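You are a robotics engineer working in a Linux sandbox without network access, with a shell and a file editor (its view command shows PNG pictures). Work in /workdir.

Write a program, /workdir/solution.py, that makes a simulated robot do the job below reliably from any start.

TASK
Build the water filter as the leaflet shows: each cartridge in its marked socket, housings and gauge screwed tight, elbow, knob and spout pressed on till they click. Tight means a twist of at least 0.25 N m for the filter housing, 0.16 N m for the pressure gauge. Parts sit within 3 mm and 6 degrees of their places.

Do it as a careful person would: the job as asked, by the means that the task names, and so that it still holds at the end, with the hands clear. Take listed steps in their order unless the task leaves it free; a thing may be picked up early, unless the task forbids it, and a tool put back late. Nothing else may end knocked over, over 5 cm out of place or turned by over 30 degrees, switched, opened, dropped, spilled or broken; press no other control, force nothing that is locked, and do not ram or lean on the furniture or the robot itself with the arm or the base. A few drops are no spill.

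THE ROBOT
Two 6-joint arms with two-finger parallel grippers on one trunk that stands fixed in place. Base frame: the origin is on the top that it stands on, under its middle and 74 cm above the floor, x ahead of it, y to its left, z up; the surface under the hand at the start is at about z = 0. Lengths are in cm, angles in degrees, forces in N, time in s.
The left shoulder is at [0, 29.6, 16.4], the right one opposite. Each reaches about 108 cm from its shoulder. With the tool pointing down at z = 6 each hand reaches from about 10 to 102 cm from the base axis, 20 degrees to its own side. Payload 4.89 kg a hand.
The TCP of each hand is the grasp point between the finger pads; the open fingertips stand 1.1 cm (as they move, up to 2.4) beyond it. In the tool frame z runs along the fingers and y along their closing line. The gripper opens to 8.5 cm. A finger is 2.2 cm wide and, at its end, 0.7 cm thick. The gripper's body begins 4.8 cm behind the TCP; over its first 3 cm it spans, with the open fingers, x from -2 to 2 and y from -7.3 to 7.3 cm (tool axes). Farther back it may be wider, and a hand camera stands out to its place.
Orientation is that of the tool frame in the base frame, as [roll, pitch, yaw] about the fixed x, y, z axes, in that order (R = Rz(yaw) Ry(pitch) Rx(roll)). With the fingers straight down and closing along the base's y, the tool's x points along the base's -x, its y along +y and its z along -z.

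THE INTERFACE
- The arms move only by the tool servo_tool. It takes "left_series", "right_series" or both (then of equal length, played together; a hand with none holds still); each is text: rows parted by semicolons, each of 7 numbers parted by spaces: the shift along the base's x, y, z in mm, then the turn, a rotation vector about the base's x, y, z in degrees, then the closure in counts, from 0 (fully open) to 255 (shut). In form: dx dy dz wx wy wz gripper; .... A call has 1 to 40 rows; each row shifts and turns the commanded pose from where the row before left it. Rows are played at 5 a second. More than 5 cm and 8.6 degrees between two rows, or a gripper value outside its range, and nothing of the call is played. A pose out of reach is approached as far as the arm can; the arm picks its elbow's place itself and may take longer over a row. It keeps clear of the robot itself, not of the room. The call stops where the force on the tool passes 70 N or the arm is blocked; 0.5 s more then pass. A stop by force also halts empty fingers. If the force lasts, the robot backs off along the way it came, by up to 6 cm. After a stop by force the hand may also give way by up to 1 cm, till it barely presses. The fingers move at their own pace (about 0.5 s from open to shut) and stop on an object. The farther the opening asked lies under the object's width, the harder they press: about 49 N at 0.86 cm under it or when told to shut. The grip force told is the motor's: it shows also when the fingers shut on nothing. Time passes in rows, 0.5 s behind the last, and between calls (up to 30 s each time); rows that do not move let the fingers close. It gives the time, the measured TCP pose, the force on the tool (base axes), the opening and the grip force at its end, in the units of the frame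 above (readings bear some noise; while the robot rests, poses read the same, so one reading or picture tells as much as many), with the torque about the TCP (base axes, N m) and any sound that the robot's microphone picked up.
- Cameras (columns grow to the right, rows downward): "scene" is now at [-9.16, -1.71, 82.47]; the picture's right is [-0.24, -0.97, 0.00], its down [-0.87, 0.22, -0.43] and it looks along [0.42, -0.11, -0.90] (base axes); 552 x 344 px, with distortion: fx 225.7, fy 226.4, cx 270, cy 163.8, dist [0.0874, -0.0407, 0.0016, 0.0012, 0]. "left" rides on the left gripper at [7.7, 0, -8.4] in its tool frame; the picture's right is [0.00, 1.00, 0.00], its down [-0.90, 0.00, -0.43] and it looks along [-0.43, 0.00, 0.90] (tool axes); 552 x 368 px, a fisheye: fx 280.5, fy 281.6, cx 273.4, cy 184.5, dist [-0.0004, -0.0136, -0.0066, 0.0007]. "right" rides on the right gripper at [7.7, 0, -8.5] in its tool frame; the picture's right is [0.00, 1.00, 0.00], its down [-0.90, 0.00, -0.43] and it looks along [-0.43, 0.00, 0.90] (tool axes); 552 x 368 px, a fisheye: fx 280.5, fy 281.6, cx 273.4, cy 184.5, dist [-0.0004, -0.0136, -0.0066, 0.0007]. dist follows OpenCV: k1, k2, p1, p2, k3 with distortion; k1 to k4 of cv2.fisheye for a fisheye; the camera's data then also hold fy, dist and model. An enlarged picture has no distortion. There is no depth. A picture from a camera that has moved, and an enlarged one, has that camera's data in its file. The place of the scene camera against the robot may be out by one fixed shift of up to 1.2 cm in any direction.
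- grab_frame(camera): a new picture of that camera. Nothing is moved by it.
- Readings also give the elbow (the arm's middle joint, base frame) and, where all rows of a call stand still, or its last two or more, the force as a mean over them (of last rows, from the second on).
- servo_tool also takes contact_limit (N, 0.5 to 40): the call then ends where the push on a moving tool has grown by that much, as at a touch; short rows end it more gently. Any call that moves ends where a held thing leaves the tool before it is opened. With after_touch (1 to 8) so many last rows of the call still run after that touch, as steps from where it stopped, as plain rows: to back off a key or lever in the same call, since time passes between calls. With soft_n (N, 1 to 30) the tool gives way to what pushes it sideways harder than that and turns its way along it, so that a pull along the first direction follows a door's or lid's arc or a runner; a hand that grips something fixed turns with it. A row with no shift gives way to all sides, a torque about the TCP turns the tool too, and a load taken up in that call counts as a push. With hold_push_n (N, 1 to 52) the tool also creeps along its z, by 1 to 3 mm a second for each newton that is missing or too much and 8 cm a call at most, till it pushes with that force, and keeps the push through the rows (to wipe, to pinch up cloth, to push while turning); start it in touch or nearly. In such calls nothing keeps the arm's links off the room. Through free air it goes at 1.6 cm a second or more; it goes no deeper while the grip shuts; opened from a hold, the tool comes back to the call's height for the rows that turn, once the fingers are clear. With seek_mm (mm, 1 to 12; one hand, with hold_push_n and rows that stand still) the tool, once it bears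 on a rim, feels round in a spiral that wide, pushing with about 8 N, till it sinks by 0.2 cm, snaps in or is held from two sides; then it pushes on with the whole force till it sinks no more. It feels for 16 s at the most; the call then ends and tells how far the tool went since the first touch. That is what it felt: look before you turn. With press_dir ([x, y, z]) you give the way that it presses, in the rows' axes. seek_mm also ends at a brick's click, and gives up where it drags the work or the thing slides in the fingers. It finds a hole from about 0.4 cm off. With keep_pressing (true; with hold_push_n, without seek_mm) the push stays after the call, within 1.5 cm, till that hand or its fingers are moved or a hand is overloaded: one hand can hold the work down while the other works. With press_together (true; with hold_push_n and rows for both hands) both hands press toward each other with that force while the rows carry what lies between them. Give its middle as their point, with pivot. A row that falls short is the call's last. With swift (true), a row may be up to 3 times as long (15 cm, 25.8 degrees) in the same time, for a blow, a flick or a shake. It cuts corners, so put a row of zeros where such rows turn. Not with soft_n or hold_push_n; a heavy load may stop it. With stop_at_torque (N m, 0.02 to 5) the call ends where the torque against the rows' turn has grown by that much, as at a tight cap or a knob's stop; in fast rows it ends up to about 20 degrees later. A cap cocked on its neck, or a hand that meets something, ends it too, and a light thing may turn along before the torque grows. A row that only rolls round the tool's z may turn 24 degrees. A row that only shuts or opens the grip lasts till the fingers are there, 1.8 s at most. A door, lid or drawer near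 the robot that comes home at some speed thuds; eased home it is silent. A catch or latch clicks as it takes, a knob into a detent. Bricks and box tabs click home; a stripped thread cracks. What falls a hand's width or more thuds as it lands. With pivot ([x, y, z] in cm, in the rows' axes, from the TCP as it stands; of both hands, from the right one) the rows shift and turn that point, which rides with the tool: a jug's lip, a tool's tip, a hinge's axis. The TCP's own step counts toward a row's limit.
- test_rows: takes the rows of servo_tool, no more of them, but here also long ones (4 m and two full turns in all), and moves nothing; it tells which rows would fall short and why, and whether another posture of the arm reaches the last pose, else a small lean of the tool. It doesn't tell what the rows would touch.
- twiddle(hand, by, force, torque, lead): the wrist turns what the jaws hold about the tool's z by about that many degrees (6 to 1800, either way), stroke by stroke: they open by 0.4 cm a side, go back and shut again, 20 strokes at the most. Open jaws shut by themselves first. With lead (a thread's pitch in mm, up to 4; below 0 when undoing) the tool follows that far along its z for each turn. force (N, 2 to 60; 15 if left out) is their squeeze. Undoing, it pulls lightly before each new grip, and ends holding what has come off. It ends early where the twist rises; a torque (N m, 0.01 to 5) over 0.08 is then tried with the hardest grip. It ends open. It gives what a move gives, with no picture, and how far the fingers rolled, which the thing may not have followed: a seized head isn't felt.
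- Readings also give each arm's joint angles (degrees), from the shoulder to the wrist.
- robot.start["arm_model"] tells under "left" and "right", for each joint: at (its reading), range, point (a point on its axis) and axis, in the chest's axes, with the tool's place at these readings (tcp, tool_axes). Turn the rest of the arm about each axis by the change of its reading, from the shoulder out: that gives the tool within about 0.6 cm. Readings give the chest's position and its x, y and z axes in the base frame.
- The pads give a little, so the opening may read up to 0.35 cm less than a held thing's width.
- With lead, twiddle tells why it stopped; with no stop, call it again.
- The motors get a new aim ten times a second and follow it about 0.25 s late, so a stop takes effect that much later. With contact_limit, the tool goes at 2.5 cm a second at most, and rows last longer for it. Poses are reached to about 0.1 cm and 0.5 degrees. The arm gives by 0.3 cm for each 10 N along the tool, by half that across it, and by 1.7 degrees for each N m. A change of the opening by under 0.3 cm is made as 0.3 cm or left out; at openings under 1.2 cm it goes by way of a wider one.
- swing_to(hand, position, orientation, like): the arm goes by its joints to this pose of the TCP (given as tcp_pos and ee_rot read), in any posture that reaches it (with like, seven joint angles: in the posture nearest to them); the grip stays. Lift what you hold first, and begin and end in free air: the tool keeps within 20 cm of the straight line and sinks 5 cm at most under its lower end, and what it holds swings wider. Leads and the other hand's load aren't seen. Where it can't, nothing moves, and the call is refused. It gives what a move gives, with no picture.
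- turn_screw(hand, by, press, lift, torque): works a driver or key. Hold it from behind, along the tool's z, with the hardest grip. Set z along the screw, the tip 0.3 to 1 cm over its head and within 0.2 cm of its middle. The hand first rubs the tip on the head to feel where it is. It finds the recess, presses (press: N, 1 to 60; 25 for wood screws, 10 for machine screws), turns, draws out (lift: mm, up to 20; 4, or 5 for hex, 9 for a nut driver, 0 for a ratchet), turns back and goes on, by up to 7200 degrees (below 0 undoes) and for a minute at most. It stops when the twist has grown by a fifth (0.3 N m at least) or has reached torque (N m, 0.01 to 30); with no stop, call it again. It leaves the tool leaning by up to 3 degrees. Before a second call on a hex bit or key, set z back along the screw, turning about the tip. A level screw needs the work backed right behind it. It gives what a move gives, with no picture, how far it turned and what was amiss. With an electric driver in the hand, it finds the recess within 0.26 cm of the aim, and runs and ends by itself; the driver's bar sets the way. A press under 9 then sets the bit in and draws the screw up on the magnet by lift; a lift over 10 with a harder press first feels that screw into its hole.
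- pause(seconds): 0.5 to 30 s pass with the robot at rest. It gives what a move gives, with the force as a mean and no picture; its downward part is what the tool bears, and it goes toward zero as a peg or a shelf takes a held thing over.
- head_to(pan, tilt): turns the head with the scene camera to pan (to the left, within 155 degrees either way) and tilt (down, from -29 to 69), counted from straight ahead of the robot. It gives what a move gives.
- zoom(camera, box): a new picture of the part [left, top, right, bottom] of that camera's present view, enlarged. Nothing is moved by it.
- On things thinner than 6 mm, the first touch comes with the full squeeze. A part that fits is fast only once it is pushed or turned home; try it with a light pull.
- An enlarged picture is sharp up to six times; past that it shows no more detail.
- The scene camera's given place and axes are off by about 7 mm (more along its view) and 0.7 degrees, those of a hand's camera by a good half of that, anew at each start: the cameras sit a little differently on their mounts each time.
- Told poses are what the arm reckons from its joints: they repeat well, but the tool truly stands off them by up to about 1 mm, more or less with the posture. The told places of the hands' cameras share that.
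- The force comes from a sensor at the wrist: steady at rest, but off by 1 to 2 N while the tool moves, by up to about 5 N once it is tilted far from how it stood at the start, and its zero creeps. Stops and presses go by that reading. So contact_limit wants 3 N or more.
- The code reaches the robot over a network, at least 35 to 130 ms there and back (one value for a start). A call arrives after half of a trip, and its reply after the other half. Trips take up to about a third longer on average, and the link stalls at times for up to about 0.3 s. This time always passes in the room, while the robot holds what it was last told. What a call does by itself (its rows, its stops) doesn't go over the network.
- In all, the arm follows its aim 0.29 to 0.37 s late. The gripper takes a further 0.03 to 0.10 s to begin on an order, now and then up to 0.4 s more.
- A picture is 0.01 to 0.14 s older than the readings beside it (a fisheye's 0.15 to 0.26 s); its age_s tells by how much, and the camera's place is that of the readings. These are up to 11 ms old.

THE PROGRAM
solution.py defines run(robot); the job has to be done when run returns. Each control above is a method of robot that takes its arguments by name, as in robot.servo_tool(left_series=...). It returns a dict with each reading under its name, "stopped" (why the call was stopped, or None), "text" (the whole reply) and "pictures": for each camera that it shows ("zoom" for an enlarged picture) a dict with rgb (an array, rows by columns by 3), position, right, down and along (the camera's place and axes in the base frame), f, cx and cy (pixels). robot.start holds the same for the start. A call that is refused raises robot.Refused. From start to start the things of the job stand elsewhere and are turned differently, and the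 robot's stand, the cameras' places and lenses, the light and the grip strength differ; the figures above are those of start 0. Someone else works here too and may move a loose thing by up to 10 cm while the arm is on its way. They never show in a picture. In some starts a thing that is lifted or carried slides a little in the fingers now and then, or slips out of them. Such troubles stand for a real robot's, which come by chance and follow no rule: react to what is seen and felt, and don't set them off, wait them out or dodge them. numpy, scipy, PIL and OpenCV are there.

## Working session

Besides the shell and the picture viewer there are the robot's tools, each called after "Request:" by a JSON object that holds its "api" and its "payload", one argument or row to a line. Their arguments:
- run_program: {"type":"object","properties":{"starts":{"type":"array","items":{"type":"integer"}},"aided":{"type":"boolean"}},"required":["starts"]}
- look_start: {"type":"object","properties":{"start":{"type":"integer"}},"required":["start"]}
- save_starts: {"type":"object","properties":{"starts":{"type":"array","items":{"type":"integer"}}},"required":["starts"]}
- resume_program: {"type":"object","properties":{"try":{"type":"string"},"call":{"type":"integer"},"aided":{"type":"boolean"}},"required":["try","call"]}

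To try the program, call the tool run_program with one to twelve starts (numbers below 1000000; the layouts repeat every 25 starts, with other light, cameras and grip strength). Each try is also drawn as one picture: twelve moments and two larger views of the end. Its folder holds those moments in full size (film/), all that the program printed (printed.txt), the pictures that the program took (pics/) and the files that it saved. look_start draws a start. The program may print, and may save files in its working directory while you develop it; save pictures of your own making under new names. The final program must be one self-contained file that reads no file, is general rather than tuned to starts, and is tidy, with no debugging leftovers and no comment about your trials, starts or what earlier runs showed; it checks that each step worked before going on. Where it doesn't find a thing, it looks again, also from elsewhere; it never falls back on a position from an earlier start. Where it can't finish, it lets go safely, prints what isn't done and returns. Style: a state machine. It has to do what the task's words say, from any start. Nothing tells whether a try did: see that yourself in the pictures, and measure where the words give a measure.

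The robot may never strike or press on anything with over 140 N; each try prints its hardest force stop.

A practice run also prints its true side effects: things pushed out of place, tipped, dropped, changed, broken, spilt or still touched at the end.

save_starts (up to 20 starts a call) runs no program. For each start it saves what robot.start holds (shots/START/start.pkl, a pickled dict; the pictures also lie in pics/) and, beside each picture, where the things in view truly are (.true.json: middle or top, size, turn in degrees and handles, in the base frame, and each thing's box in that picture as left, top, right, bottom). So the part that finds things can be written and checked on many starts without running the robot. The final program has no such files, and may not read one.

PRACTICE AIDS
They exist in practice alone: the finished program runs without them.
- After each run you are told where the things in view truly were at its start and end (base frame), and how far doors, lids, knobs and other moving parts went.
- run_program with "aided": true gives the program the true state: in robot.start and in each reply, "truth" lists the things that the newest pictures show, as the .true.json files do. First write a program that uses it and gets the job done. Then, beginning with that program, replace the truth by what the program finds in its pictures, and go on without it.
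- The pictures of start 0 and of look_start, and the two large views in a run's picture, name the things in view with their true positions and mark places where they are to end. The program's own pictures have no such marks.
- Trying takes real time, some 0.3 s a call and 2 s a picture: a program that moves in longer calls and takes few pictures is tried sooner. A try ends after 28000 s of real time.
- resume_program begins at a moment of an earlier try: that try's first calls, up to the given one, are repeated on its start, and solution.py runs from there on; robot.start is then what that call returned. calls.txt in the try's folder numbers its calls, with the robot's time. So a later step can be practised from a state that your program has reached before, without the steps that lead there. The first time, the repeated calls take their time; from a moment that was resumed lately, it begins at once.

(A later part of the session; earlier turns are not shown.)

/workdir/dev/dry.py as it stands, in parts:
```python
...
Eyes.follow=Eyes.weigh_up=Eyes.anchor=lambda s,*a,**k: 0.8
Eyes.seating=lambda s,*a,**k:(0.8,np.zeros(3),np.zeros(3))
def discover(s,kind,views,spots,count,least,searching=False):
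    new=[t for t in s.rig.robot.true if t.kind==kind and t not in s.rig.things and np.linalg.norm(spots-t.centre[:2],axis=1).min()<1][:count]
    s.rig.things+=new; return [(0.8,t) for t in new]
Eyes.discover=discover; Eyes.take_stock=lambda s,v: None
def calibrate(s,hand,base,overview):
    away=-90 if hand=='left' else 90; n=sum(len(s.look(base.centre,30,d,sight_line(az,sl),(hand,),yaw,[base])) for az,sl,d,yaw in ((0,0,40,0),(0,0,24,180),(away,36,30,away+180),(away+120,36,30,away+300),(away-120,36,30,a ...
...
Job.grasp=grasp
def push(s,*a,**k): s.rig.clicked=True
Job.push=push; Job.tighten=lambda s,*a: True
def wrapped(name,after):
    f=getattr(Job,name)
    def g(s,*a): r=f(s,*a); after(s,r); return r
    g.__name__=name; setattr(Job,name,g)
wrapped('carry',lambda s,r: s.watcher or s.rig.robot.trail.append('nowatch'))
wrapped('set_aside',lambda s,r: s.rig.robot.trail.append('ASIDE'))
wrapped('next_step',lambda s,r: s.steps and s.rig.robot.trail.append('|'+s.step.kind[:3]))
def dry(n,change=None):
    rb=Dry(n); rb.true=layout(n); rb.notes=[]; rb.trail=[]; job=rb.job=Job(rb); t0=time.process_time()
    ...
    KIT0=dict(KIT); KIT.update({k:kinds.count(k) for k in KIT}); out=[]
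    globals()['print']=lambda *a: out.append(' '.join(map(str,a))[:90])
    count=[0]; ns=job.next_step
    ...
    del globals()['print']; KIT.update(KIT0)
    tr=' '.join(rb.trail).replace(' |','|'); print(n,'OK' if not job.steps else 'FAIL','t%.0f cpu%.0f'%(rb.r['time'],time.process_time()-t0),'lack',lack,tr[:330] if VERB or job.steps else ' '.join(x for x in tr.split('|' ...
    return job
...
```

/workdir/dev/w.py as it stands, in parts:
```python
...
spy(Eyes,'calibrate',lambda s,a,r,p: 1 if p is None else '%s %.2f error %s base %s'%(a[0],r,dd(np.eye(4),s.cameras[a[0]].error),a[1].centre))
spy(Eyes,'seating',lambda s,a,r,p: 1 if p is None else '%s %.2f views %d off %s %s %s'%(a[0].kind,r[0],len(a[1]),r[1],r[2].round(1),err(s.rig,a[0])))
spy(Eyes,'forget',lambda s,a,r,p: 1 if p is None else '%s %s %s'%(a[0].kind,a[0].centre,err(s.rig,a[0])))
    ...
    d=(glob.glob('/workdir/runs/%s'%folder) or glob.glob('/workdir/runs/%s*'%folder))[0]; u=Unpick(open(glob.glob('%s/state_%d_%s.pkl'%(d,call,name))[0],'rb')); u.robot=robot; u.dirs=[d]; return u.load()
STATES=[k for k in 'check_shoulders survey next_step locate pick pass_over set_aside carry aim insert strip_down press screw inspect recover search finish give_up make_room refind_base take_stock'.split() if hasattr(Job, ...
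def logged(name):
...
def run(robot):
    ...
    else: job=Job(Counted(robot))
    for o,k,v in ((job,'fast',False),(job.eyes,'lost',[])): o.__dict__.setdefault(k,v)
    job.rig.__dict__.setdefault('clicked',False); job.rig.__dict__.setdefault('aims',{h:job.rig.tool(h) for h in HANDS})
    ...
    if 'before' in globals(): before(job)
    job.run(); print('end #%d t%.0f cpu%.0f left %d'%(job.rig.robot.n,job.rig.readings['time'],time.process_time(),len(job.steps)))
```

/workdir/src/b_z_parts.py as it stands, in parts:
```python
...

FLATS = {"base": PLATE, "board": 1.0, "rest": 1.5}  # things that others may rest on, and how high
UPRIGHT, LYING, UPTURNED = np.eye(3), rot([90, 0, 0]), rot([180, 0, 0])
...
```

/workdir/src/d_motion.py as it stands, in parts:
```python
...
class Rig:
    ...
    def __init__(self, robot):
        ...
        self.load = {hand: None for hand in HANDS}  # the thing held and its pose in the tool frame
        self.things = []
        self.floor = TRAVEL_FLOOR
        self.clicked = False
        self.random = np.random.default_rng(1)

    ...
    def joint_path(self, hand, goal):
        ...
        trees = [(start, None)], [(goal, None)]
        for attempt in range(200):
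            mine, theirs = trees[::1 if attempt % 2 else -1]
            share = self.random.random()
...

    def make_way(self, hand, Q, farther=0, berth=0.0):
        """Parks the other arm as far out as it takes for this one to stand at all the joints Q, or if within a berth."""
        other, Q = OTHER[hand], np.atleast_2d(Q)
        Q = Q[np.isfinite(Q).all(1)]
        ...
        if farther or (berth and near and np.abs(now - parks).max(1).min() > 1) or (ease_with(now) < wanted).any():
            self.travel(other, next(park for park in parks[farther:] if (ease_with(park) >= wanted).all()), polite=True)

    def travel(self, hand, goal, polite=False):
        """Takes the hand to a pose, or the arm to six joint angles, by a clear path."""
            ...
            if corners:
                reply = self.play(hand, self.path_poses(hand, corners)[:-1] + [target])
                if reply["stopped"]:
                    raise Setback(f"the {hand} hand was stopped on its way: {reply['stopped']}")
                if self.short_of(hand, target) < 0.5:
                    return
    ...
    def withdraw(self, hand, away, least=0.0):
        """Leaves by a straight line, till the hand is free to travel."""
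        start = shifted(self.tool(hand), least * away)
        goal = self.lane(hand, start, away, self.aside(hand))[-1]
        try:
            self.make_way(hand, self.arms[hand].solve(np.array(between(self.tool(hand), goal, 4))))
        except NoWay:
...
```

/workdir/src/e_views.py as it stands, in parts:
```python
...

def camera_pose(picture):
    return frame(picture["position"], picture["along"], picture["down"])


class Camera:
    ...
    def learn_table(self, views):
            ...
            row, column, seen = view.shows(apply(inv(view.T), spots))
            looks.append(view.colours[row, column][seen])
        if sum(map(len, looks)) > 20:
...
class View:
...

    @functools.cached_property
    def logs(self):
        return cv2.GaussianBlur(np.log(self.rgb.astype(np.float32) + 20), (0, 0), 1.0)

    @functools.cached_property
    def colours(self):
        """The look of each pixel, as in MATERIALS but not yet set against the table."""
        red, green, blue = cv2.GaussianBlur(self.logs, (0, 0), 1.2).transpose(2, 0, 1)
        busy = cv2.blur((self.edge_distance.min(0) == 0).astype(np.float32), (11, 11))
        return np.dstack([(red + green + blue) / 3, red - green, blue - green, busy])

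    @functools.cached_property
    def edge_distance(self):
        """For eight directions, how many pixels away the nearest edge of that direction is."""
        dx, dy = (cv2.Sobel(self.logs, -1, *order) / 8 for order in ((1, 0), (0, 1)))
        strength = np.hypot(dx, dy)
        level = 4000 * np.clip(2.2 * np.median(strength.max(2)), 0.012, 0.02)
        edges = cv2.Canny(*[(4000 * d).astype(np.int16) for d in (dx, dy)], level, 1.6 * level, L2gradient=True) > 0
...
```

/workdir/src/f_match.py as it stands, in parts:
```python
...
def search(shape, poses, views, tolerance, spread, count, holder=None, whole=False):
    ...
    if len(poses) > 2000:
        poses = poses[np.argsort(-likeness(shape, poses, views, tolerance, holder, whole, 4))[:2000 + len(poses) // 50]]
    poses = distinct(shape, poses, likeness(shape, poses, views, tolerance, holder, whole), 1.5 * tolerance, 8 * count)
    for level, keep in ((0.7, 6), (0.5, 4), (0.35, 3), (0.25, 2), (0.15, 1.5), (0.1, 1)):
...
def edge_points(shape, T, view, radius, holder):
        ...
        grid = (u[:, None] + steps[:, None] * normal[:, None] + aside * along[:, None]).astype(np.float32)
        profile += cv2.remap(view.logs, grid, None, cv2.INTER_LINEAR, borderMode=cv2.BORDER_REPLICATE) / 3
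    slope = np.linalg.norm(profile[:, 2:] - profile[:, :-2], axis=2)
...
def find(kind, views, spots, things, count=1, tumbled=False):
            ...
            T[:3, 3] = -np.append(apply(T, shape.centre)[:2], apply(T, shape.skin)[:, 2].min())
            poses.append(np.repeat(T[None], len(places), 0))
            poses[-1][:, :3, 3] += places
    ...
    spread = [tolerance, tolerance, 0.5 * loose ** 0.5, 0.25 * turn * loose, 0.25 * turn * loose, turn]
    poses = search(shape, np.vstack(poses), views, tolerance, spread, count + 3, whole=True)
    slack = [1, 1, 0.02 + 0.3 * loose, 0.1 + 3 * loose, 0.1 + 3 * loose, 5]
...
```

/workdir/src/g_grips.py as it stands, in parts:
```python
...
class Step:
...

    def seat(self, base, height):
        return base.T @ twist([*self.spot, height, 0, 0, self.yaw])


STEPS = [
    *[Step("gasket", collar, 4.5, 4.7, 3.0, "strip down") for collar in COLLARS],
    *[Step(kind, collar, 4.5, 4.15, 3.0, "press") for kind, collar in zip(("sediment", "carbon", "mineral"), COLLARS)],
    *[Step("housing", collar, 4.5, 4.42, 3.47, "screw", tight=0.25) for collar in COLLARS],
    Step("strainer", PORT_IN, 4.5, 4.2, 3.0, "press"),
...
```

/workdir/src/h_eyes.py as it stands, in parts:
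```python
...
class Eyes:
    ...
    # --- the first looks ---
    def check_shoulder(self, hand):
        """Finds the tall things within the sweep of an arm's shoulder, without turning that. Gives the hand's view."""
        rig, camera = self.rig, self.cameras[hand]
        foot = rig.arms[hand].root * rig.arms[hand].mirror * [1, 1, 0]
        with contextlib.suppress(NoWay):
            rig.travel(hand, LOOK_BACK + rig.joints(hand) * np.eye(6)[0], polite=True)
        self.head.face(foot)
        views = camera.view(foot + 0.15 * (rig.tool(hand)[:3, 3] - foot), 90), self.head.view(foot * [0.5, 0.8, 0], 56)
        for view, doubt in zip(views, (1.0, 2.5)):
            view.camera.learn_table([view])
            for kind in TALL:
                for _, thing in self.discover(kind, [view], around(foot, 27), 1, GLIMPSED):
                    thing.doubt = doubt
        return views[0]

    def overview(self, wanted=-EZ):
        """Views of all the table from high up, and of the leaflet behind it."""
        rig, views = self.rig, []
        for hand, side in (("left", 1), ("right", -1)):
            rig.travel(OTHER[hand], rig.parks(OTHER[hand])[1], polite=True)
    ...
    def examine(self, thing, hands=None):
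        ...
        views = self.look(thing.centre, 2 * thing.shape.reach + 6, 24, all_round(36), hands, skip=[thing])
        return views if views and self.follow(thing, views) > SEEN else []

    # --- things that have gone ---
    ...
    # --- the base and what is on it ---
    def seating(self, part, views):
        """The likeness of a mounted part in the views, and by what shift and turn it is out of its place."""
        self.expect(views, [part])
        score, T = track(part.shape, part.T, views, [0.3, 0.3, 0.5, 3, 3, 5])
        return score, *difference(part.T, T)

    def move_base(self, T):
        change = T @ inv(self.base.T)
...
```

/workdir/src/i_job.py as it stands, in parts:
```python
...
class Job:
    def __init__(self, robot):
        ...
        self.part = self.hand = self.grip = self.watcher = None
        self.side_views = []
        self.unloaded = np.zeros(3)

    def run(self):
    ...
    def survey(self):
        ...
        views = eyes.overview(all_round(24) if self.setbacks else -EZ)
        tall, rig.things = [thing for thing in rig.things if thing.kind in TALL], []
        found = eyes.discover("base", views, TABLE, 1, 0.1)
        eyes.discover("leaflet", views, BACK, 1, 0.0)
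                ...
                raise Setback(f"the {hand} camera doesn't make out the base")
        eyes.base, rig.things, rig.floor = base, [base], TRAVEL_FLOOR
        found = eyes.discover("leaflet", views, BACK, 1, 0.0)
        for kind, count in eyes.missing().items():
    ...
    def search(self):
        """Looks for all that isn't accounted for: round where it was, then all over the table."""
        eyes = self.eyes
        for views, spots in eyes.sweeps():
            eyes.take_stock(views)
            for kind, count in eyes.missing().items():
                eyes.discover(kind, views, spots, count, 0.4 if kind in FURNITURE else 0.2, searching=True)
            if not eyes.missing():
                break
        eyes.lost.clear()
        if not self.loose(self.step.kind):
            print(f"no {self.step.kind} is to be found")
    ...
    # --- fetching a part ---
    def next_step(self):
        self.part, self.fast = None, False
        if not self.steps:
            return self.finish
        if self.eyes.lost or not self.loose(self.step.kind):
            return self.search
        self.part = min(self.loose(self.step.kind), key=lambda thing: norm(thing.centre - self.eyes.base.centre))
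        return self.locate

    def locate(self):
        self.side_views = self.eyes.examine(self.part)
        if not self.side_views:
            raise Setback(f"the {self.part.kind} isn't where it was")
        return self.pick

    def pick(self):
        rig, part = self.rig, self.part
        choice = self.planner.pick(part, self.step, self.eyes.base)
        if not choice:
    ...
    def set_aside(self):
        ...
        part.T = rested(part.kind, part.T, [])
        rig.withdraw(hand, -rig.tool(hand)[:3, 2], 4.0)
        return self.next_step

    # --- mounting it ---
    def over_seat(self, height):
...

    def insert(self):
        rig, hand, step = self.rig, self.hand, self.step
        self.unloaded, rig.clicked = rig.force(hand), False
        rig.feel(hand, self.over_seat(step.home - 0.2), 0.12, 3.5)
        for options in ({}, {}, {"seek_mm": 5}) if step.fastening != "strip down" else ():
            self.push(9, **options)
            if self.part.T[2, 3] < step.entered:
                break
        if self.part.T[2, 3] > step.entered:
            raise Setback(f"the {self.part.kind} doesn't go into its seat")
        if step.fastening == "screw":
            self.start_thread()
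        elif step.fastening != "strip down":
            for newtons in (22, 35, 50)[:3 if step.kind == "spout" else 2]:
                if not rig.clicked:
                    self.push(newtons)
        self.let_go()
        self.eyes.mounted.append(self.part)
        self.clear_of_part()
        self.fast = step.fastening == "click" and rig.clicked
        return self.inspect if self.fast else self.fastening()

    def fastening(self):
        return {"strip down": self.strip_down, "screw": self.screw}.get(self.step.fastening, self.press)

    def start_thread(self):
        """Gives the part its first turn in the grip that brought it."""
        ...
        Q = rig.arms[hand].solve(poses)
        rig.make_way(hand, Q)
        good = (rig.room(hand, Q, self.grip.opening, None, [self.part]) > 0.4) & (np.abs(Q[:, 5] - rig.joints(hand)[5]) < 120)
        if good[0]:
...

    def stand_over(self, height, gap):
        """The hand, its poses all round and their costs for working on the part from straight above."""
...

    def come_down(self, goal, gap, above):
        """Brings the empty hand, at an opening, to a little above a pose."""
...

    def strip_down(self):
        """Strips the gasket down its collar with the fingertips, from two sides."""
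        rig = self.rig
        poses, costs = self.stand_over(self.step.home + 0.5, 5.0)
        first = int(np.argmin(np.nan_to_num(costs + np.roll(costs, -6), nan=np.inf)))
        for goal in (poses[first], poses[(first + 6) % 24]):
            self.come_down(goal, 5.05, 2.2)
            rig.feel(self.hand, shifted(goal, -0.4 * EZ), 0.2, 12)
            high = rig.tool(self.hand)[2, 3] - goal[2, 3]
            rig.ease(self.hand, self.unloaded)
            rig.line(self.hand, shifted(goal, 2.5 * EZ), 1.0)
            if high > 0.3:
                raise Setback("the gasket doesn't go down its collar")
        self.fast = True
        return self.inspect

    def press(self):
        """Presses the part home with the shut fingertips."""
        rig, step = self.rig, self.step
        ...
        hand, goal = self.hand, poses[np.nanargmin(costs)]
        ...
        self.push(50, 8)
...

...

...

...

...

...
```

View /tmp/m.png

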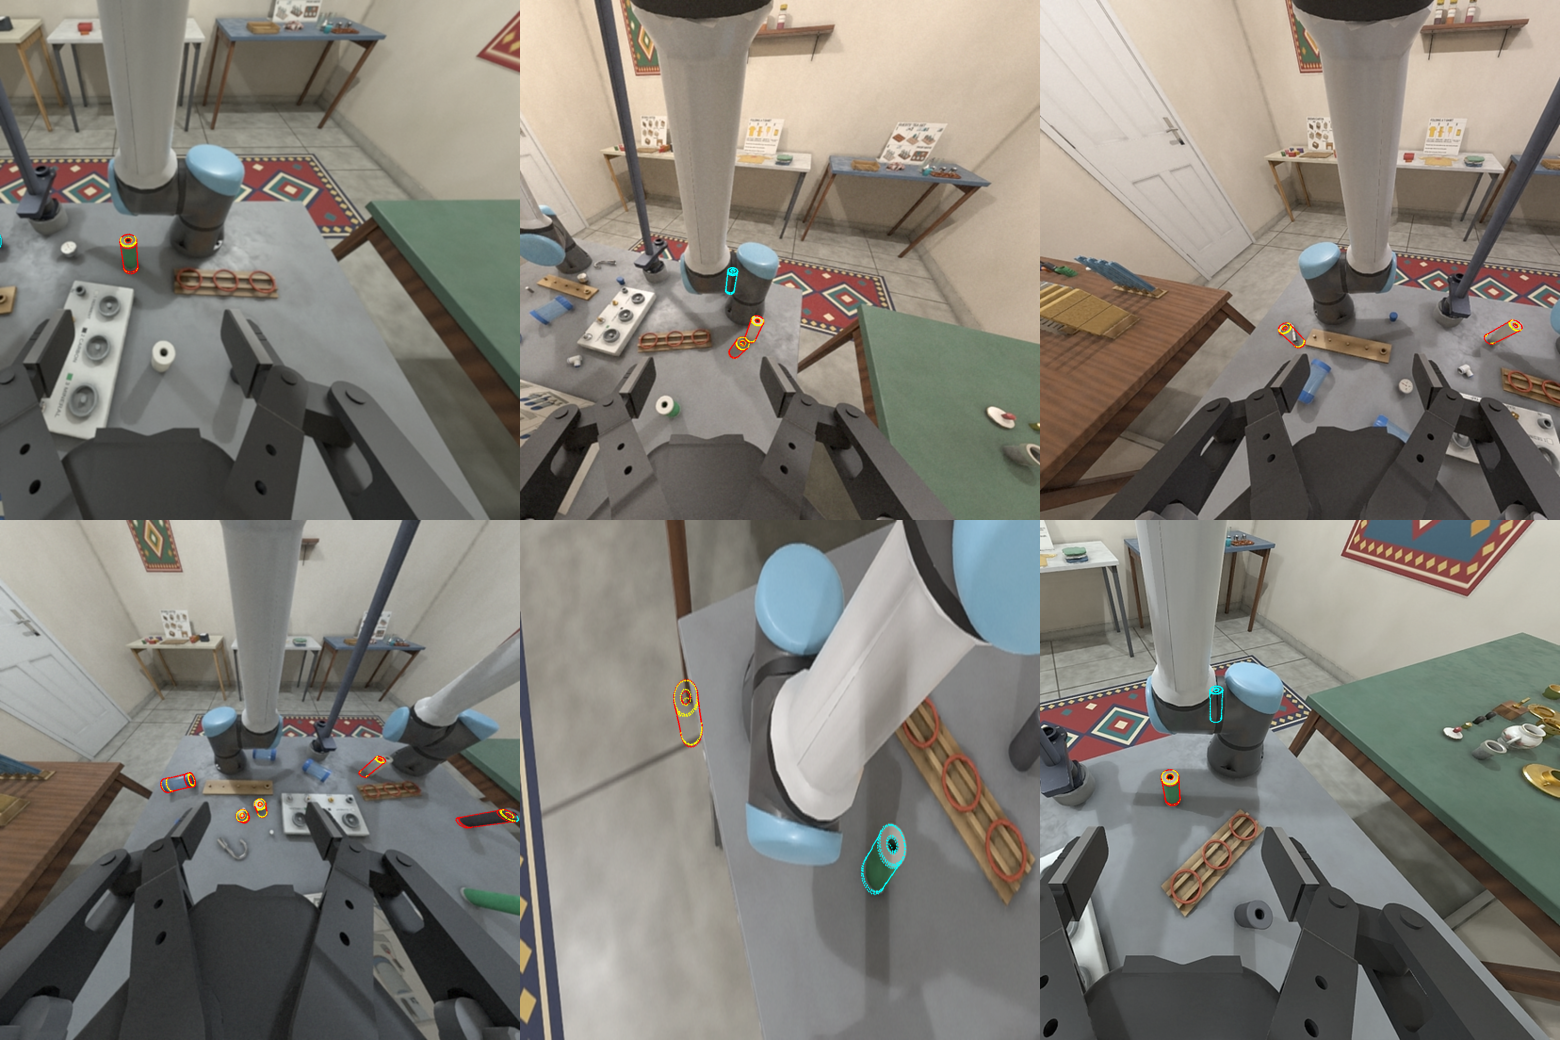

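```bash
cd /workdir && export OMP_NUM_THREADS=1 OPENBLAS_NUM_THREADS=1 && cat > /tmp/e.py <<'E'
exec(open('/workdir/dev/ed.py').read())
# ---- memory
span(V,"    @functools.cached_property\n    def logs","        strength = np.hypot",'''    @functools.cached_property
    def logs(self):
        """The smoothed logarithm of the picture, in units of LOG_STEP."""
        return (cv2.GaussianBlur(np.log(self.rgb.astype(np.float32) + 20), (0, 0), 1.0) / LOG_STEP).astype(np.uint16)

    @functools.cached_property
    def colours(self):
        """The look of every other pixel, as in MATERIALS but not yet set against the table."""
        red, green, blue = cv2.GaussianBlur(self.logs * LOG_STEP, (0, 0), 1.2).transpose(2, 0, 1)
        busy = cv2.blur((self.edge_distance.min(0) == 0).astype(np.float32), (11, 11))
        return cv2.resize(np.dstack([(red + green + blue) / 3, red - green, blue - green, busy]), None, fx=0.5, fy=0.5)

    @functools.cached_property
    def edge_distance(self):
        """For eight directions, how many pixels away the nearest edge of that direction is."""
        dx, dy = (cv2.Sobel(self.logs * LOG_STEP, -1, *order) / 8 for order in ((1, 0), (0, 1)))
''')
sub(V,"\n\ndef camera_pose","LOG_STEP = np.float32(1e-4)\n\n\ndef camera_pose")
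sub(V,"view.colours[row, column][seen]","view.colours[row >> 1, column >> 1][seen]")
sub(F,"view.colours[row, column]","view.colours[row >> 1, column >> 1]")
sub(F,"borderMode=cv2.BORDER_REPLICATE) / 3","borderMode=cv2.BORDER_REPLICATE) * (LOG_STEP / 3)")
sub(F,"np.repeat(T[None], len(places), 0)","np.repeat(T[None].astype(np.float32), len(places), 0)")
sub(F,"    poses = search(shape, np.vstack(poses), views, tolerance, spread, count + 3, whole=True)","    poses = np.vstack(poses)\n    poses = search(shape, poses, views, tolerance, spread, count + 3, whole=True)")
sub(F,'''        poses = poses[np.argsort(-likeness(shape, poses, views, tolerance, holder, whole, 4))[:2000 + len(poses) // 50]]
    poses = distinct(''','''        chunks = np.array_split(poses, len(poses) // 100000 + 1)
        rough = np.concatenate([likeness(shape, chunk, views, tolerance, holder, whole, 4) for chunk in chunks])
        poses = poses[np.argsort(-rough)[:2000 + len(poses) // 50]]
    poses = poses.astype(float)
    poses = distinct(''')
# ---- shoulder check
span(H,"    def check_shoulder(","    def overview(",'''    def check_shoulder(self, hand):
        """Finds the tall things within the sweep of an arm's shoulder, without turning that."""
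        rig, camera = self.rig, self.cameras[hand]
        foot = rig.arms[hand].root * rig.arms[hand].mirror * [1, 1, 0]
        with contextlib.suppress(NoWay):
            rig.travel(hand, LOOK_BACK + rig.joints(hand) * np.eye(6)[0], polite=True)
        self.head.face(foot)
        ahead = yaw_of(rig.tool(hand)[:3, 3] - foot)
        from_the_front = [camera.view(foot + 15 * heading(ahead + side) + 4 * EZ, 40) for side in (-65, 65)]
        for views, doubt in ((from_the_front, 1.0), ([self.head.view(foot * [0.5, 0.8, 0], 56)], 2.5)):
            def confirm(thing):
                thing.doubt = doubt
                return self.follow(thing, [views[0].closer(thing)], 1.0) > (GLIMPSED + SEEN) / 2

            views[0].camera.learn_table(views)
            for kind in TALL:
                self.discover(kind, views, around(foot, 27), 1, 0.25, confirm)

''')
span(H,"    def discover(","    def calibrate(",'''    def discover(self, kind, views, spots, count, least, confirm=None, tumbled=False):
        """Adds up to so many things of a kind that show in the views and are confirmed. Gives them with their likeness."""
        things, found = self.rig.things, []
        self.expect(views)
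        for score, T in find(kind, views, spots, self.rig.standing(), count, tumbled):
            thing, skin = Thing(kind, T), apply(T, SHAPES[kind].skin)
            if score > least and len(found) < count and all((other.distance(skin) < -0.3).mean() < 0.1 for other in things):
                things.append(thing)
                if confirm and not confirm(thing):
                    things.remove(thing)
                else:
                    found.append((score, thing))
        return found

''')
sub(H,'''        return views if views and self.follow(thing, views) > SEEN else []
''','''        if not views or self.follow(thing, views, 0.6 + thing.doubt / 2) < SEEN:
            return []
        thing.doubt = 0.0
        return views
''')
# ---- steps
sub(G,'''    def seat(self, base, height):
        return base.T @ twist([*self.spot, height, 0, 0, self.yaw])
''','''    def seat(self, base, height):
        return base.T @ twist([*self.spot, height, 0, 0, self.yaw])

    def top(self, base):
        """The part's highest point when it is home."""
        x, z = TOPS[self.kind]
        return apply(self.seat(base, self.home), [x, 0, z])
''')
sub(P,"FLATS = {",'''TOPS = {"gasket": (0, 0.5), "sediment": (0, 10), "carbon": (0, 10), "mineral": (0, 10), "housing": (0, 10.7),
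        "strainer": (0, 2.6), "elbow": (0, 3.0), "gauge": (0, 3.0), "knob": (0, 2.8), "spout": (2.25, 9.88)}  # x and z
FLATS = {''')
# ---- job
sub(J,"        self.side_views = []\n","        self.side_views = []\n        self.shifted = []  # the things that were to be put out of a shoulder's way\n")
sub(J,'''        tall, rig.things = [thing for thing in rig.things if thing.kind in TALL], []
''','''        tall, rig.things = [thing for thing in rig.things if thing.doubt], []
''')
sub(J,'''        eyes.base, rig.things, rig.floor = base, [base], TRAVEL_FLOOR
''','''        for thing in filter(rig.cramps, tall):
            views += eyes.look(thing.centre, 24, 30, all_round(36), skip=[thing])
        eyes.base, rig.things, rig.floor = base, [base], TRAVEL_FLOOR
''')
sub(J,'''        eyes = self.eyes
        for views, spots in eyes.sweeps():
            eyes.take_stock(views)
            for kind, count in eyes.missing().items():
                eyes.discover(kind, views, spots, count, 0.4 if kind in FURNITURE else 0.2, searching=True)
''','''        eyes = self.eyes
        for views, spots in eyes.sweeps():
            eyes.take_stock(views)
            for kind, count in eyes.missing().items():
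                if kind in FURNITURE:
                    eyes.discover(kind, views, spots, count, 0.4)
                else:
                    eyes.discover(kind, views, spots, count, 0.2, eyes.examine, tumbled=True)
''')
span(J,"    def next_step(self):","    def locate(self):",'''    def next_step(self):
        rig, eyes = self.rig, self.eyes
        self.part, self.fast = None, False
        if not self.steps:
            return self.finish
        if self.setbacks >= TRIES:
            return self.give_up
        if eyes.lost or not self.loose(self.step.kind):
            return self.search
        for thing in filter(rig.cramps, rig.standing([*eyes.mounted, *self.shifted])):
            if thing.kind in TALL and self.planner.pick(thing):
                self.part = thing
                self.shifted.append(thing)
                return self.locate
        self.part = min(self.loose(self.step.kind), key=lambda thing: norm(thing.centre - eyes.base.centre))
        return self.locate

''')
sub(J,"self.planner.pick(part, self.step, self.eyes.base)","self.planner.pick(part, self.step if part.kind == self.step.kind else None, self.eyes.base)")
sub(J,'''        rig.withdraw(hand, -rig.tool(hand)[:3, 2], 4.0)
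        return self.next_step
''','''        rig.withdraw(hand, -rig.tool(hand)[:3, 2], 4.0)
        self.setbacks += part.kind == self.step.kind
        return self.next_step
''')
span(J,"    def insert(self):","    def start_thread(",'''    def insert(self):
        rig, hand, step = self.rig, self.hand, self.step
        self.unloaded, rig.clicked = rig.force(hand), False
        rig.feel(hand, self.over_seat(step.home - 0.2), 0.12, 3.5)
        for options in ({}, {}, {"seek_mm": 5}) if step.fastening != "strip down" else ():
            self.push(9, **options)
            if self.part.T[2, 3] < step.entered:
                break
        if self.part.T[2, 3] > step.entered:
            raise Setback(f"the {self.part.kind} doesn't go into its seat")
        if step.fastening == "screw":
            self.start_thread()
        elif step.fastening != "strip down":
            for newtons in (22, 35, 50)[:3 if step.kind == "spout" else 2]:
                if not rig.clicked:
                    self.push(newtons)
        self.let_go()
        self.eyes.mounted.append(self.part)
        self.fast = step.fastening == "click" and rig.clicked
        self.clear_of_part()
        return self.inspect if self.fast else self.fastening()

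    def fastening(self):
        return {"strip down": self.strip_down, "screw": self.screw}.get(self.step.fastening, self.press)

''')
span(J,"    def stand_over(","    def come_down(",'''    def stand_over(self, point, gap):
        """The hand, its poses all round and their costs for working on the part with the fingertips round a point."""
        point = point + fingertip(gap) * EZ
        self.hand, poses, costs = self.planner.upright(point, gap, (self.hand, OTHER[self.hand]), [self.part, self.eyes.base])
        return poses, costs + np.abs(self.rig.arms[self.hand].solve(poses)[:, 5] - self.rig.joints(self.hand)[5]) / 10

''')
span(J,"    def strip_down(self):","    def screw(self):",'''    def strip_down(self):
        """Strips the gasket down its collar with the fingertips, from two sides."""
        rig = self.rig
        poses, costs = self.stand_over(self.step.top(self.eyes.base), 5.3)
        first = int(np.argmin(np.nan_to_num(costs + np.roll(costs, -6), nan=np.inf)))
        for goal in (poses[first], poses[(first + 6) % 24]):
            for gap in (5.25, 5.7):
                self.come_down(goal, gap, 2.2)
                rig.feel(self.hand, shifted(goal, -0.4 * EZ), 0.2, 12)
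                if self.lift_off(goal) < 0.3:
                    break
            else:
                raise Setback("the gasket doesn't go down its collar")
        self.fast = True
        return self.inspect

    def lift_off(self, goal):
        """Takes the fingertips off the part. Gives how far above a pose they stood."""
        rig, hand = self.rig, self.hand
        high = rig.tool(hand)[2, 3] - goal[2, 3]
        rig.ease(hand, self.unloaded)
        rig.line(hand, shifted(goal, (max(high, 0) + 2.5) * EZ), 1.0)
        return high

    def touch_top(self):
        """Sets the shut fingertips on the part in its seat. Gives the pose they have there once it is home."""
        rig, step = self.rig, self.step
        poses, costs = self.stand_over(step.top(self.eyes.base), 0.0)
        goal = poses[np.nanargmin(costs)]
        self.come_down(goal, 0.0, step.rim - step.home + 0.8)
        rig.feel(self.hand, shifted(goal, -0.8 * EZ), 0.2, 4)
        if not -0.5 < rig.tool(self.hand)[2, 3] - goal[2, 3] < step.entered - step.home + 0.15:
            self.lift_off(goal)
            self.eyes.forget(self.part)
            raise Setback(f"the {step.kind} isn't in its seat")
        return goal

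    def press(self):
        """Presses the part home with the shut fingertips."""
        rig, step = self.rig, self.step
        goal = self.touch_top()
        self.push(50 if norm((goal - step.seat(self.eyes.base, 0))[:2, 3]) < 1 else 20, 8)
        for _ in range(2 * (step.fastening == "click" and step.kind != "spout")):
            if not rig.clicked:
                self.push(52, 12)
        if self.lift_off(goal) > 0.25 or (step.fastening == "click" and not rig.clicked):
            raise Setback(f"the {self.part.kind} doesn't go home")
        return self.tick_off

''')
sub(J,'''        poses, costs = self.stand_over(step.home + height - depth + 0.2, width + 1.0)''','''        poses, costs = self.stand_over(step.seat(self.eyes.base, step.home + height - depth + 0.2)[:3, 3], width + 1.0)''')
span(J,"    def inspect(self):","    # --- when something has gone wrong",'''    def inspect(self):
        """Makes sure that the part is in its seat and, if it is to be fast by now, all the way down."""
        step, part = self.step, self.part
        part.T = step.seat(self.eyes.base, step.home)
        high = self.see_gasket() if step.kind == "gasket" else self.lift_off(self.touch_top())
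        if not self.fast:
            return self.fastening()
        if high > 0.3:
            self.fast = False
            raise Setback(f"the {part.kind} isn't all the way down")
        return self.tick_off

    def see_gasket(self):
        """Looks from one side after another till the gasket shows round its collar. Gives how high it stands."""
        eyes, part = self.eyes, self.part
        self.rig.withdraw(self.hand, EZ)
        for wanted in (all_round(36), *[sight_line(side, 36) for side in (0, 120, 240)]):
            views = eyes.look(part.centre, 24, 24, wanted, (self.hand, OTHER[self.hand]), skip=[eyes.base, part])
            if views and eyes.anchor(views, 0.5) > GLIMPSED:
                score, shift = eyes.seating(part, [views[0].closer(part)])
                if score > GLIMPSED and norm(shift[:2]) < 0.6:
                    return shift[2]
        eyes.forget(part)
        raise Setback("the gasket isn't round its collar")

    def tick_off(self):
        self.part.T = self.step.seat(self.eyes.base, self.step.home)
        self.rig.withdraw(self.hand, EZ)
        self.steps.pop(0)
        self.setbacks = 0
        return self.next_step

''')
span(H,"    def seating(","    def move_base(",'''    def seating(self, part, views):
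        """The likeness of a mounted part in the views, and by what shift it is out of its place."""
        self.expect(views, [part])
        score, T = track(part.shape, part.T, views, [0.08, 0.08, 0.5, 3, 3, 1])
        return score, difference(part.T, T)[0]

''')
span(J,"    def recover(self):","    def give_up(self):",'''    def recover(self):
        """Frees the hands, looks how things stand and takes up the step again from there."""
        rig, eyes, part = self.rig, self.eyes, self.part
        for hand in sorted(HANDS, key=lambda hand: bool(rig.load[hand])):
            self.free(hand)
        held = any(rig.load.values())
        at_seat = eyes.base and part in rig.things and norm((part.T - self.step.seat(eyes.base, 0))[:2, 3]) < 1
        if part in rig.things and not held and not at_seat:
            eyes.forget(part)
        if rig.bumped or (part and part.kind in TALL and part not in rig.things):
            for hand in (hand for hand in HANDS if not rig.load[hand]):
                eyes.check_shoulder(hand)
            rig.bumped = False
        if not eyes.base:
            return self.survey
        if (held or at_seat) and not eyes.refind_base():
            raise Setback("the base isn't to be seen")
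        if held:
            return self.onward() if part.kind == self.step.kind and self.setbacks % 3 else self.set_aside
        if not at_seat:
            return self.next_step
        eyes.mounted = [thing for thing in eyes.mounted if thing is not part]
        if self.setbacks % 3 == 0 and not self.fast and part.kind != "gasket":  # it is taken out and put in afresh
            return self.locate
        eyes.mounted.append(part)
        return self.inspect

''')
sub(M,"        self.clicked = False\n","        self.clicked = self.bumped = False\n")
sub(M,'''                if reply["stopped"]:
                    raise Setback(f"the {hand} hand was stopped''','''                if reply["stopped"]:
                    self.bumped = True
                    raise Setback(f"the {hand} hand was stopped''')
# ---- dev
sub(W,"'%s %.2f views %d off %s %s %s'%(a[0].kind,r[0],len(a[1]),r[1],r[2].round(1),err(s.rig,a[0])))","'%s %.2f views %d off %s %s'%(a[0].kind,r[0],len(a[1]),r[1],err(s.rig,a[0])))\nspy(Job,'lift_off',lambda s,a,r,p: 1 if p is None else 'high %.2f'%r)")
sub(W,"strip_down press screw inspect","strip_down press screw inspect tick_off")
sub(W,"(job.eyes,'lost',[]))","(job.eyes,'lost',[]),(job,'shifted',[]),(job.rig,'bumped',False),*[(t,'doubt',0.0) for t in job.rig.things])")
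sub(W,"print('end #%d t%.0f cpu%.0f left %d'%(job.rig.robot.n,job.rig.readings['time'],time.process_time(),len(job.steps)))","import resource; print('end #%d t%.0f cpu%.0f left %d mem %d'%(job.rig.robot.n,job.rig.readings['time'],time.process_time(),len(job.steps),resource.getrusage(0).ru_maxrss/1e3))")
D='/workdir/dev/dry.py'
sub(D,"(0.8,np.zeros(3),np.zeros(3))","(0.8,np.zeros(3))")
sub(D,"def discover(s,kind,views,spots,count,least,searching=False):","def discover(s,kind,views,spots,count,least,confirm=None,tumbled=False):")
sub(D,"    s.rig.things+=new; return","    s.rig.things+=new; [confirm(t) for t in new if confirm]; return")
sub(D,"def push(s,*a,**k): s.rig.clicked=True\n","""def push(s,*a,**k): s.rig.clicked=True
_tt=Job.touch_top
def touch_top(s):
    f=s.rig.feel; s.rig.feel=lambda h,g,*a: f(h,shifted(g,0.8*EZ),*a)
    try: return _tt(s)
    finally: del s.rig.feel
Job.touch_top=touch_top
""")
sub(D,"wrapped('set_aside'","wrapped('survey',lambda s,r: [setattr(t,'doubt',0.0) for t in s.rig.things])\nwrapped('set_aside'")
E
python3 /tmp/e.py && (python3 dev/dry.py -v 1 > /tmp/d1.txt & python3 dev/dry.py -v 2 > /tmp/d2.txt; wait; cat /tmp/d1.txt /tmp/d2.txt)
```

```text
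1 FAIL t963 cpu95 lack [] |gas Lt0 ASIDE|gas Rt0|gas Rt51|gas Lt51|sed Lt0|car Lt0|min Lt0|hou Ls0 Rt0 ASIDE|hou Rt0 ASIDE|hou Rt0 ASIDE  ['setback: the left arm finds no way', 'not done: housing, housing, housing, strainer, elbow, gauge, knob, spout']
2 OK t1317 cpu53 lack ['board'] |gas Rt22 ASIDE|gas Lt45 ASIDE|gas Lt0|gas Rt0|gas Rt0|sed Ls0 Rt0|car Lt0|min Lt0|hou Ls0 Rt0|hou Rs0 Lt0|hou Rs0 Lt0|str Lt0|elb Rs0 Lt12|gau Lt12|kno Rt0|spo Ls0 Rt22  
```

```bash
cd /workdir && export OMP_NUM_THREADS=1 OPENBLAS_NUM_THREADS=1 && cat > /tmp/e.py <<'E'
exec(open('/workdir/dev/ed.py').read())
D='/workdir/dev/dry.py'
sub(D,"def dry(n,change=None):","""_rec=Job.recover
def recover(s):
    e=s.rig.robot.exc; s.rig.robot.trail.append('!'+'>'.join(x.name for x in traceback.extract_tb(e.__traceback__) if x.name not in('g','run')))
    if DEBUG: DEBUG(s,e)
    return _rec(s)
Job.recover=recover; DEBUG=None
def dry(n,change=None):""")
sub(D,"lambda *a: out.append(' '.join(map(str,a))[:90])","lambda *a: (setattr(rb,'exc',a[-1]),out.append(' '.join(map(str,a))[:90]))")
sub(D,"if 'ASIDE' in x or 'nowatch' in x)[:200]","if 'ASIDE' in x or 'nowatch' in x or '!' in x or 't5' in x)[:260]")
E
python3 /tmp/e.py; cat > /tmp/l.py <<'E'
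exec(open('/workdir/dev/dry.py').read())
def DEBUG(s,e):
    tb=e.__traceback__
    while tb.tb_next: tb=tb.tb_next
    L=tb.tb_frame.f_locals; rig=s.rig; w=lambda *a: sys.stdout.write(' '.join(map(str,a))+'\n')
    w(s.rig.robot.trail[-1],L['hand'],'goal',L['joints'],'now',rig.joints('left'),rig.joints('right'),rig.tool('left')[:3,3],rig.tool('right')[:3,3],'room',rig.room(L['hand'],L['joints']),rig.room(L['hand'],rig.joints(L['hand']),margin=-100),rig.arm_margin(L['hand'],rig.joints(L['hand'])[None],rig.joints(OTHER[L['hand']])[None]),rig.swing('left'))
    w([(t.kind,t.centre) for t in rig.things if t.kind in TALL]); pickle.dump((rig.readings['left_joint angles'],rig.readings['right_joint angles']),open('/tmp/q.pkl','wb')); raise KeyError
dry(1)
E
python3 /tmp/l.py
```

```text
!insert>start_thread>make_way>travel left goal [-115.   -5.   90.   85.   90.    0.] now [ 79.6 -19.8 136.9 108.5 133.7  20.2] [ 59.   26.7  88.3 115.   90.  -21. ] [14.3 15.3 19.7] [27.8 20.3 13.6] room [36.3] [4.] [0.9] (-180, 180)
[('housing', array([27.8, 20.3,  8.7])), ('housing', array([  8.8, -16.2,   2.9])), ('housing', array([ 20. , -29.5,   2.9])), ('mineral', array([44.4, 17.4,  8. ])), ('carbon', array([36.1, 18.9,  8. ])), ('sediment', array([27.8, 20.3,  8. ]))]
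1 FAIL t681 cpu49 lack [] |gas Lt0 ASIDE|gas Rt0|gas Rt51|gas Lt51|sed Lt0|car Lt0|min Lt0|hou Ls0 Rt0 !insert>start_thread>make_way>travel  ['setback: the left arm finds no way', "CRASH KeyError()[('dry', 114), ('run', 27), ('recover', 98), ('DEBUG', 7)]"]
```

```bash
cd /workdir && export OMP_NUM_THREADS=1 OPENBLAS_NUM_THREADS=1 && cat > /tmp/e.py <<'E'
exec(open('/workdir/dev/ed.py').read())
sub(M,"        self.things = []\n","        self.came_by = {hand: [] for hand in HANDS}  # the corners of each arm's last path\n        self.things = []\n")
sub(M,"        for attempt in range(200):\n","        for corner in self.came_by[hand][-2::-1]:\n            grow(trees[0], corner, 999)\n        for attempt in range(200):\n")
sub(M,"                reply = self.play(hand, self.path_poses(hand, corners)[:-1] + [target])\n","                self.came_by[hand] = corners\n                reply = self.play(hand, self.path_poses(hand, corners)[:-1] + [target])\n")
span(M,"    def make_way(","        other, Q = OTHER",'''    def make_way(self, hand, Q, farther=0, berth=0.0, stay=False):
        """Parks the other arm as far out as it takes for this one to stand at all the joints Q, or if within a berth.

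        If the other arm is hemmed in, this one lets it out, unless it has to stay."""
''')
span(M,"            self.travel(other, next(park for park","    def travel(",'''            park = next(park for park in parks[farther:] if (ease_with(park) >= wanted).all())
            with contextlib.suppress(NoWay):
                return self.travel(other, park, polite=True)
            if not stay:
                self.travel(hand, self.parks(hand)[0], polite=True)
                self.travel(other, park, polite=True)

''')
span(M,"        start = shifted(self.tool(hand), least * away)",None,'''        start = shifted(self.tool(hand), least * away)
        self.make_way(hand, self.arms[hand].solve(self.lane(hand, start, away, self.aside(hand))), stay=True)
        self.line(hand, self.lane(hand, start, away, None)[-1], 1.5)
''')
sub(J,"        rig.make_way(hand, Q)\n","        rig.make_way(hand, Q, stay=True)\n")
sub(W,"(job,'shifted',[]),","(job,'shifted',[]),(job.rig,'came_by',{h:[] for h in HANDS}),")
E
python3 /tmp/e.py; cat > dev/all.sh <<'E'
#!/bin/bash
# all.sh layouts... : dry runs on two cores
cd /workdir; export OMP_NUM_THREADS=1 OPENBLAS_NUM_THREADS=1
printf '%s\n' "$@" | xargs -P 2 -n 1 python3 dev/dry.py
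E
chmod +x dev/all.sh; dev/all.sh $(seq 0 24) > /tmp/dry.txt 2>&1; cat /tmp/dry.txt
```

```text
Still running in the background as job /tmp/bash_jobs.1000/8a1ed32c8877 (pid 7819).
```

```bash
cat /tmp/dry.txt; ps aux | grep dry.py | head -5
```

```text
0 OK t1323 cpu47 lack [] elb Rs12 ASIDE ['REACH right [ 16.  -10.2  23. ]', 'REACH right [ 20.5 -14.7  22.7]'] 
1 OK t1349 cpu79 lack [] gas Lt0 ASIDE gas Rt51 gas Lt51  
3 FAIL t454 cpu14 lack ['board'] |gas Lt0|gas Rt0|gas Rt0 !strip_down>stand_over>upright !strip_down>stand_over>upright !strip_down>stand_over>upright !strip_down>stand_over>upright !strip_down>stand_over>upright !strip_down>stand_over>upright !strip_down>stand_over>upright  ['setback: neither hand can stand over the part', 'not done: gasket, sediment, carbon, mineral, housing, housing, housing, strainer, elbow, g']
2 OK t1335 cpu52 lack ['board'] gas Rt22 ASIDE gas Lt45 ASIDE  
4 OK t1344 cpu50 lack ['board']   
5 OK t1289 cpu48 lack ['board']  ['REACH left [20.  14.2 23. ]'] 
6 OK t1200 cpu36 lack ['board', 'knob', 'strainer'] elb Ls12 ASIDE  
7 FAIL t1044 cpu44 lack ['board'] |gas Lt0 ASIDE|gas Lt0|gas Rt0|gas Rt0|sed Lt0|car Rt0|min Rt0|hou Rs0 Lt0|hou Rs0 Lt0|hou Rs0 Lt0|str Lt0|elb !pick|elb|elb !pick|elb|elb !pick|elb|elb !pick|elb|elb !pick|elb|elb !pick|elb|elb !pick|elb|elb  ['setback: neither hand can take the elbow', 'not done: elbow, gauge, knob, spout']
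8 OK t1320 cpu41 lack ['board']   
9 FAIL t1050 cpu40 lack ['board'] |gas Lt0|gas Rt0|gas Rt0|sed Lt0|car Lt0|min Lt0|hou Rs0 Lt0|hou Rs0 Lt0|hou Rs0 Lt0|str Rt22|elb !pick|elb|elb !pick|elb|elb !pick|elb|elb !pick|elb|elb !pick|elb|elb !pick|elb|elb !pick|elb|elb  ['setback: neither hand can take the elbow', 'not done: elbow, gauge, knob, spout']
10 OK t1328 cpu48 lack ['board']   
11 OK t1322 cpu76 lack [] gas Lt0 ASIDE spo Rs0 Lt22 nowatch  
12 OK t1324 cpu45 lack []   
13 OK t1260 cpu54 lack []  ['REACH left [16.  10.4 19.2]', 'REACH left [15.5 10.1 22.1]'] 
15 OK t1290 cpu50 lack ['board'] gas Rt0 nowatch ['REACH left [19.5 13.4 21.5]'] 
14 OK t1381 cpu102 lack ['board'] kno Lt0 nowatch spo Rs0 Lt12 nowatch !finish>travel !finish>travel !finish>travel !finish>travel !finish>travel !finish>travel !finish>travel  ['setback: the right hand has no room where it is to go', 'not done: ']
17 FAIL t976 cpu40 lack ['strainer'] |gas Rt0|gas Rt51|gas Lt0|sed Lt0|car Rt0|min Rt0|hou Ls0 Rt0|hou Rs0 Lt0|hou Rs0 Lt0|elb !pick|elb|elb !pick|elb|elb !pick|elb|elb !pick|elb|elb !pick|elb|elb !pick|elb|elb !pick|elb|elb  ['setback: neither hand can take the elbow', 'not done: elbow, gauge, knob, spout']
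16 OK t1393 cpu74 lack [] gas Lt12 ASIDE ['REACH left [16.2 10.5 21.9]'] 
19 OK t1298 cpu47 lack ['board']   
18 OK t1369 cpu108 lack ['board'] spo Rs0 !pass_over>travel !pass_over>travel !pass_over>travel ASIDE spo Rs0 Lt12 nowatch  ['setback: the left hand has no room where it is to go']
21 OK t1363 cpu50 lack ['board']   
20 OK t1373 cpu82 lack [] gas Lt0 ASIDE  
23 FAIL t480 cpu16 lack ['board', 'strainer'] |gas Lt0 ASIDE|gas Lt0|gas Rt0|gas Lt0 !strip_down>come_down>travel !strip_down>come_down>travel !strip_down>come_down>travel !strip_down>come_down>travel !strip_down>come_down>travel !strip_down>come_down>travel !strip_down>come_down>travel  ['setback: the left hand has no room where it is to go', 'not done: gasket, sediment, carbon, mineral, housing, housing, housing, elbow, gauge, knob']
22 OK t1176 cpu47 lack ['board', 'elbow', 'strainer'] sed Ls45 ASIDE ['REACH right [ 16.  -10.2  23. ]', 'REACH right [ 16.5 -10.7  22.7]'] 
agent     7828  0.0  0.0   3528  2392 ?        S    10:57   0:00 xargs -P 2 -n 1 python3 dev/dry.py
agent     7982  0.0  0.0   4320  2648 ?        S    11:08   0:00 grep dry.py
```

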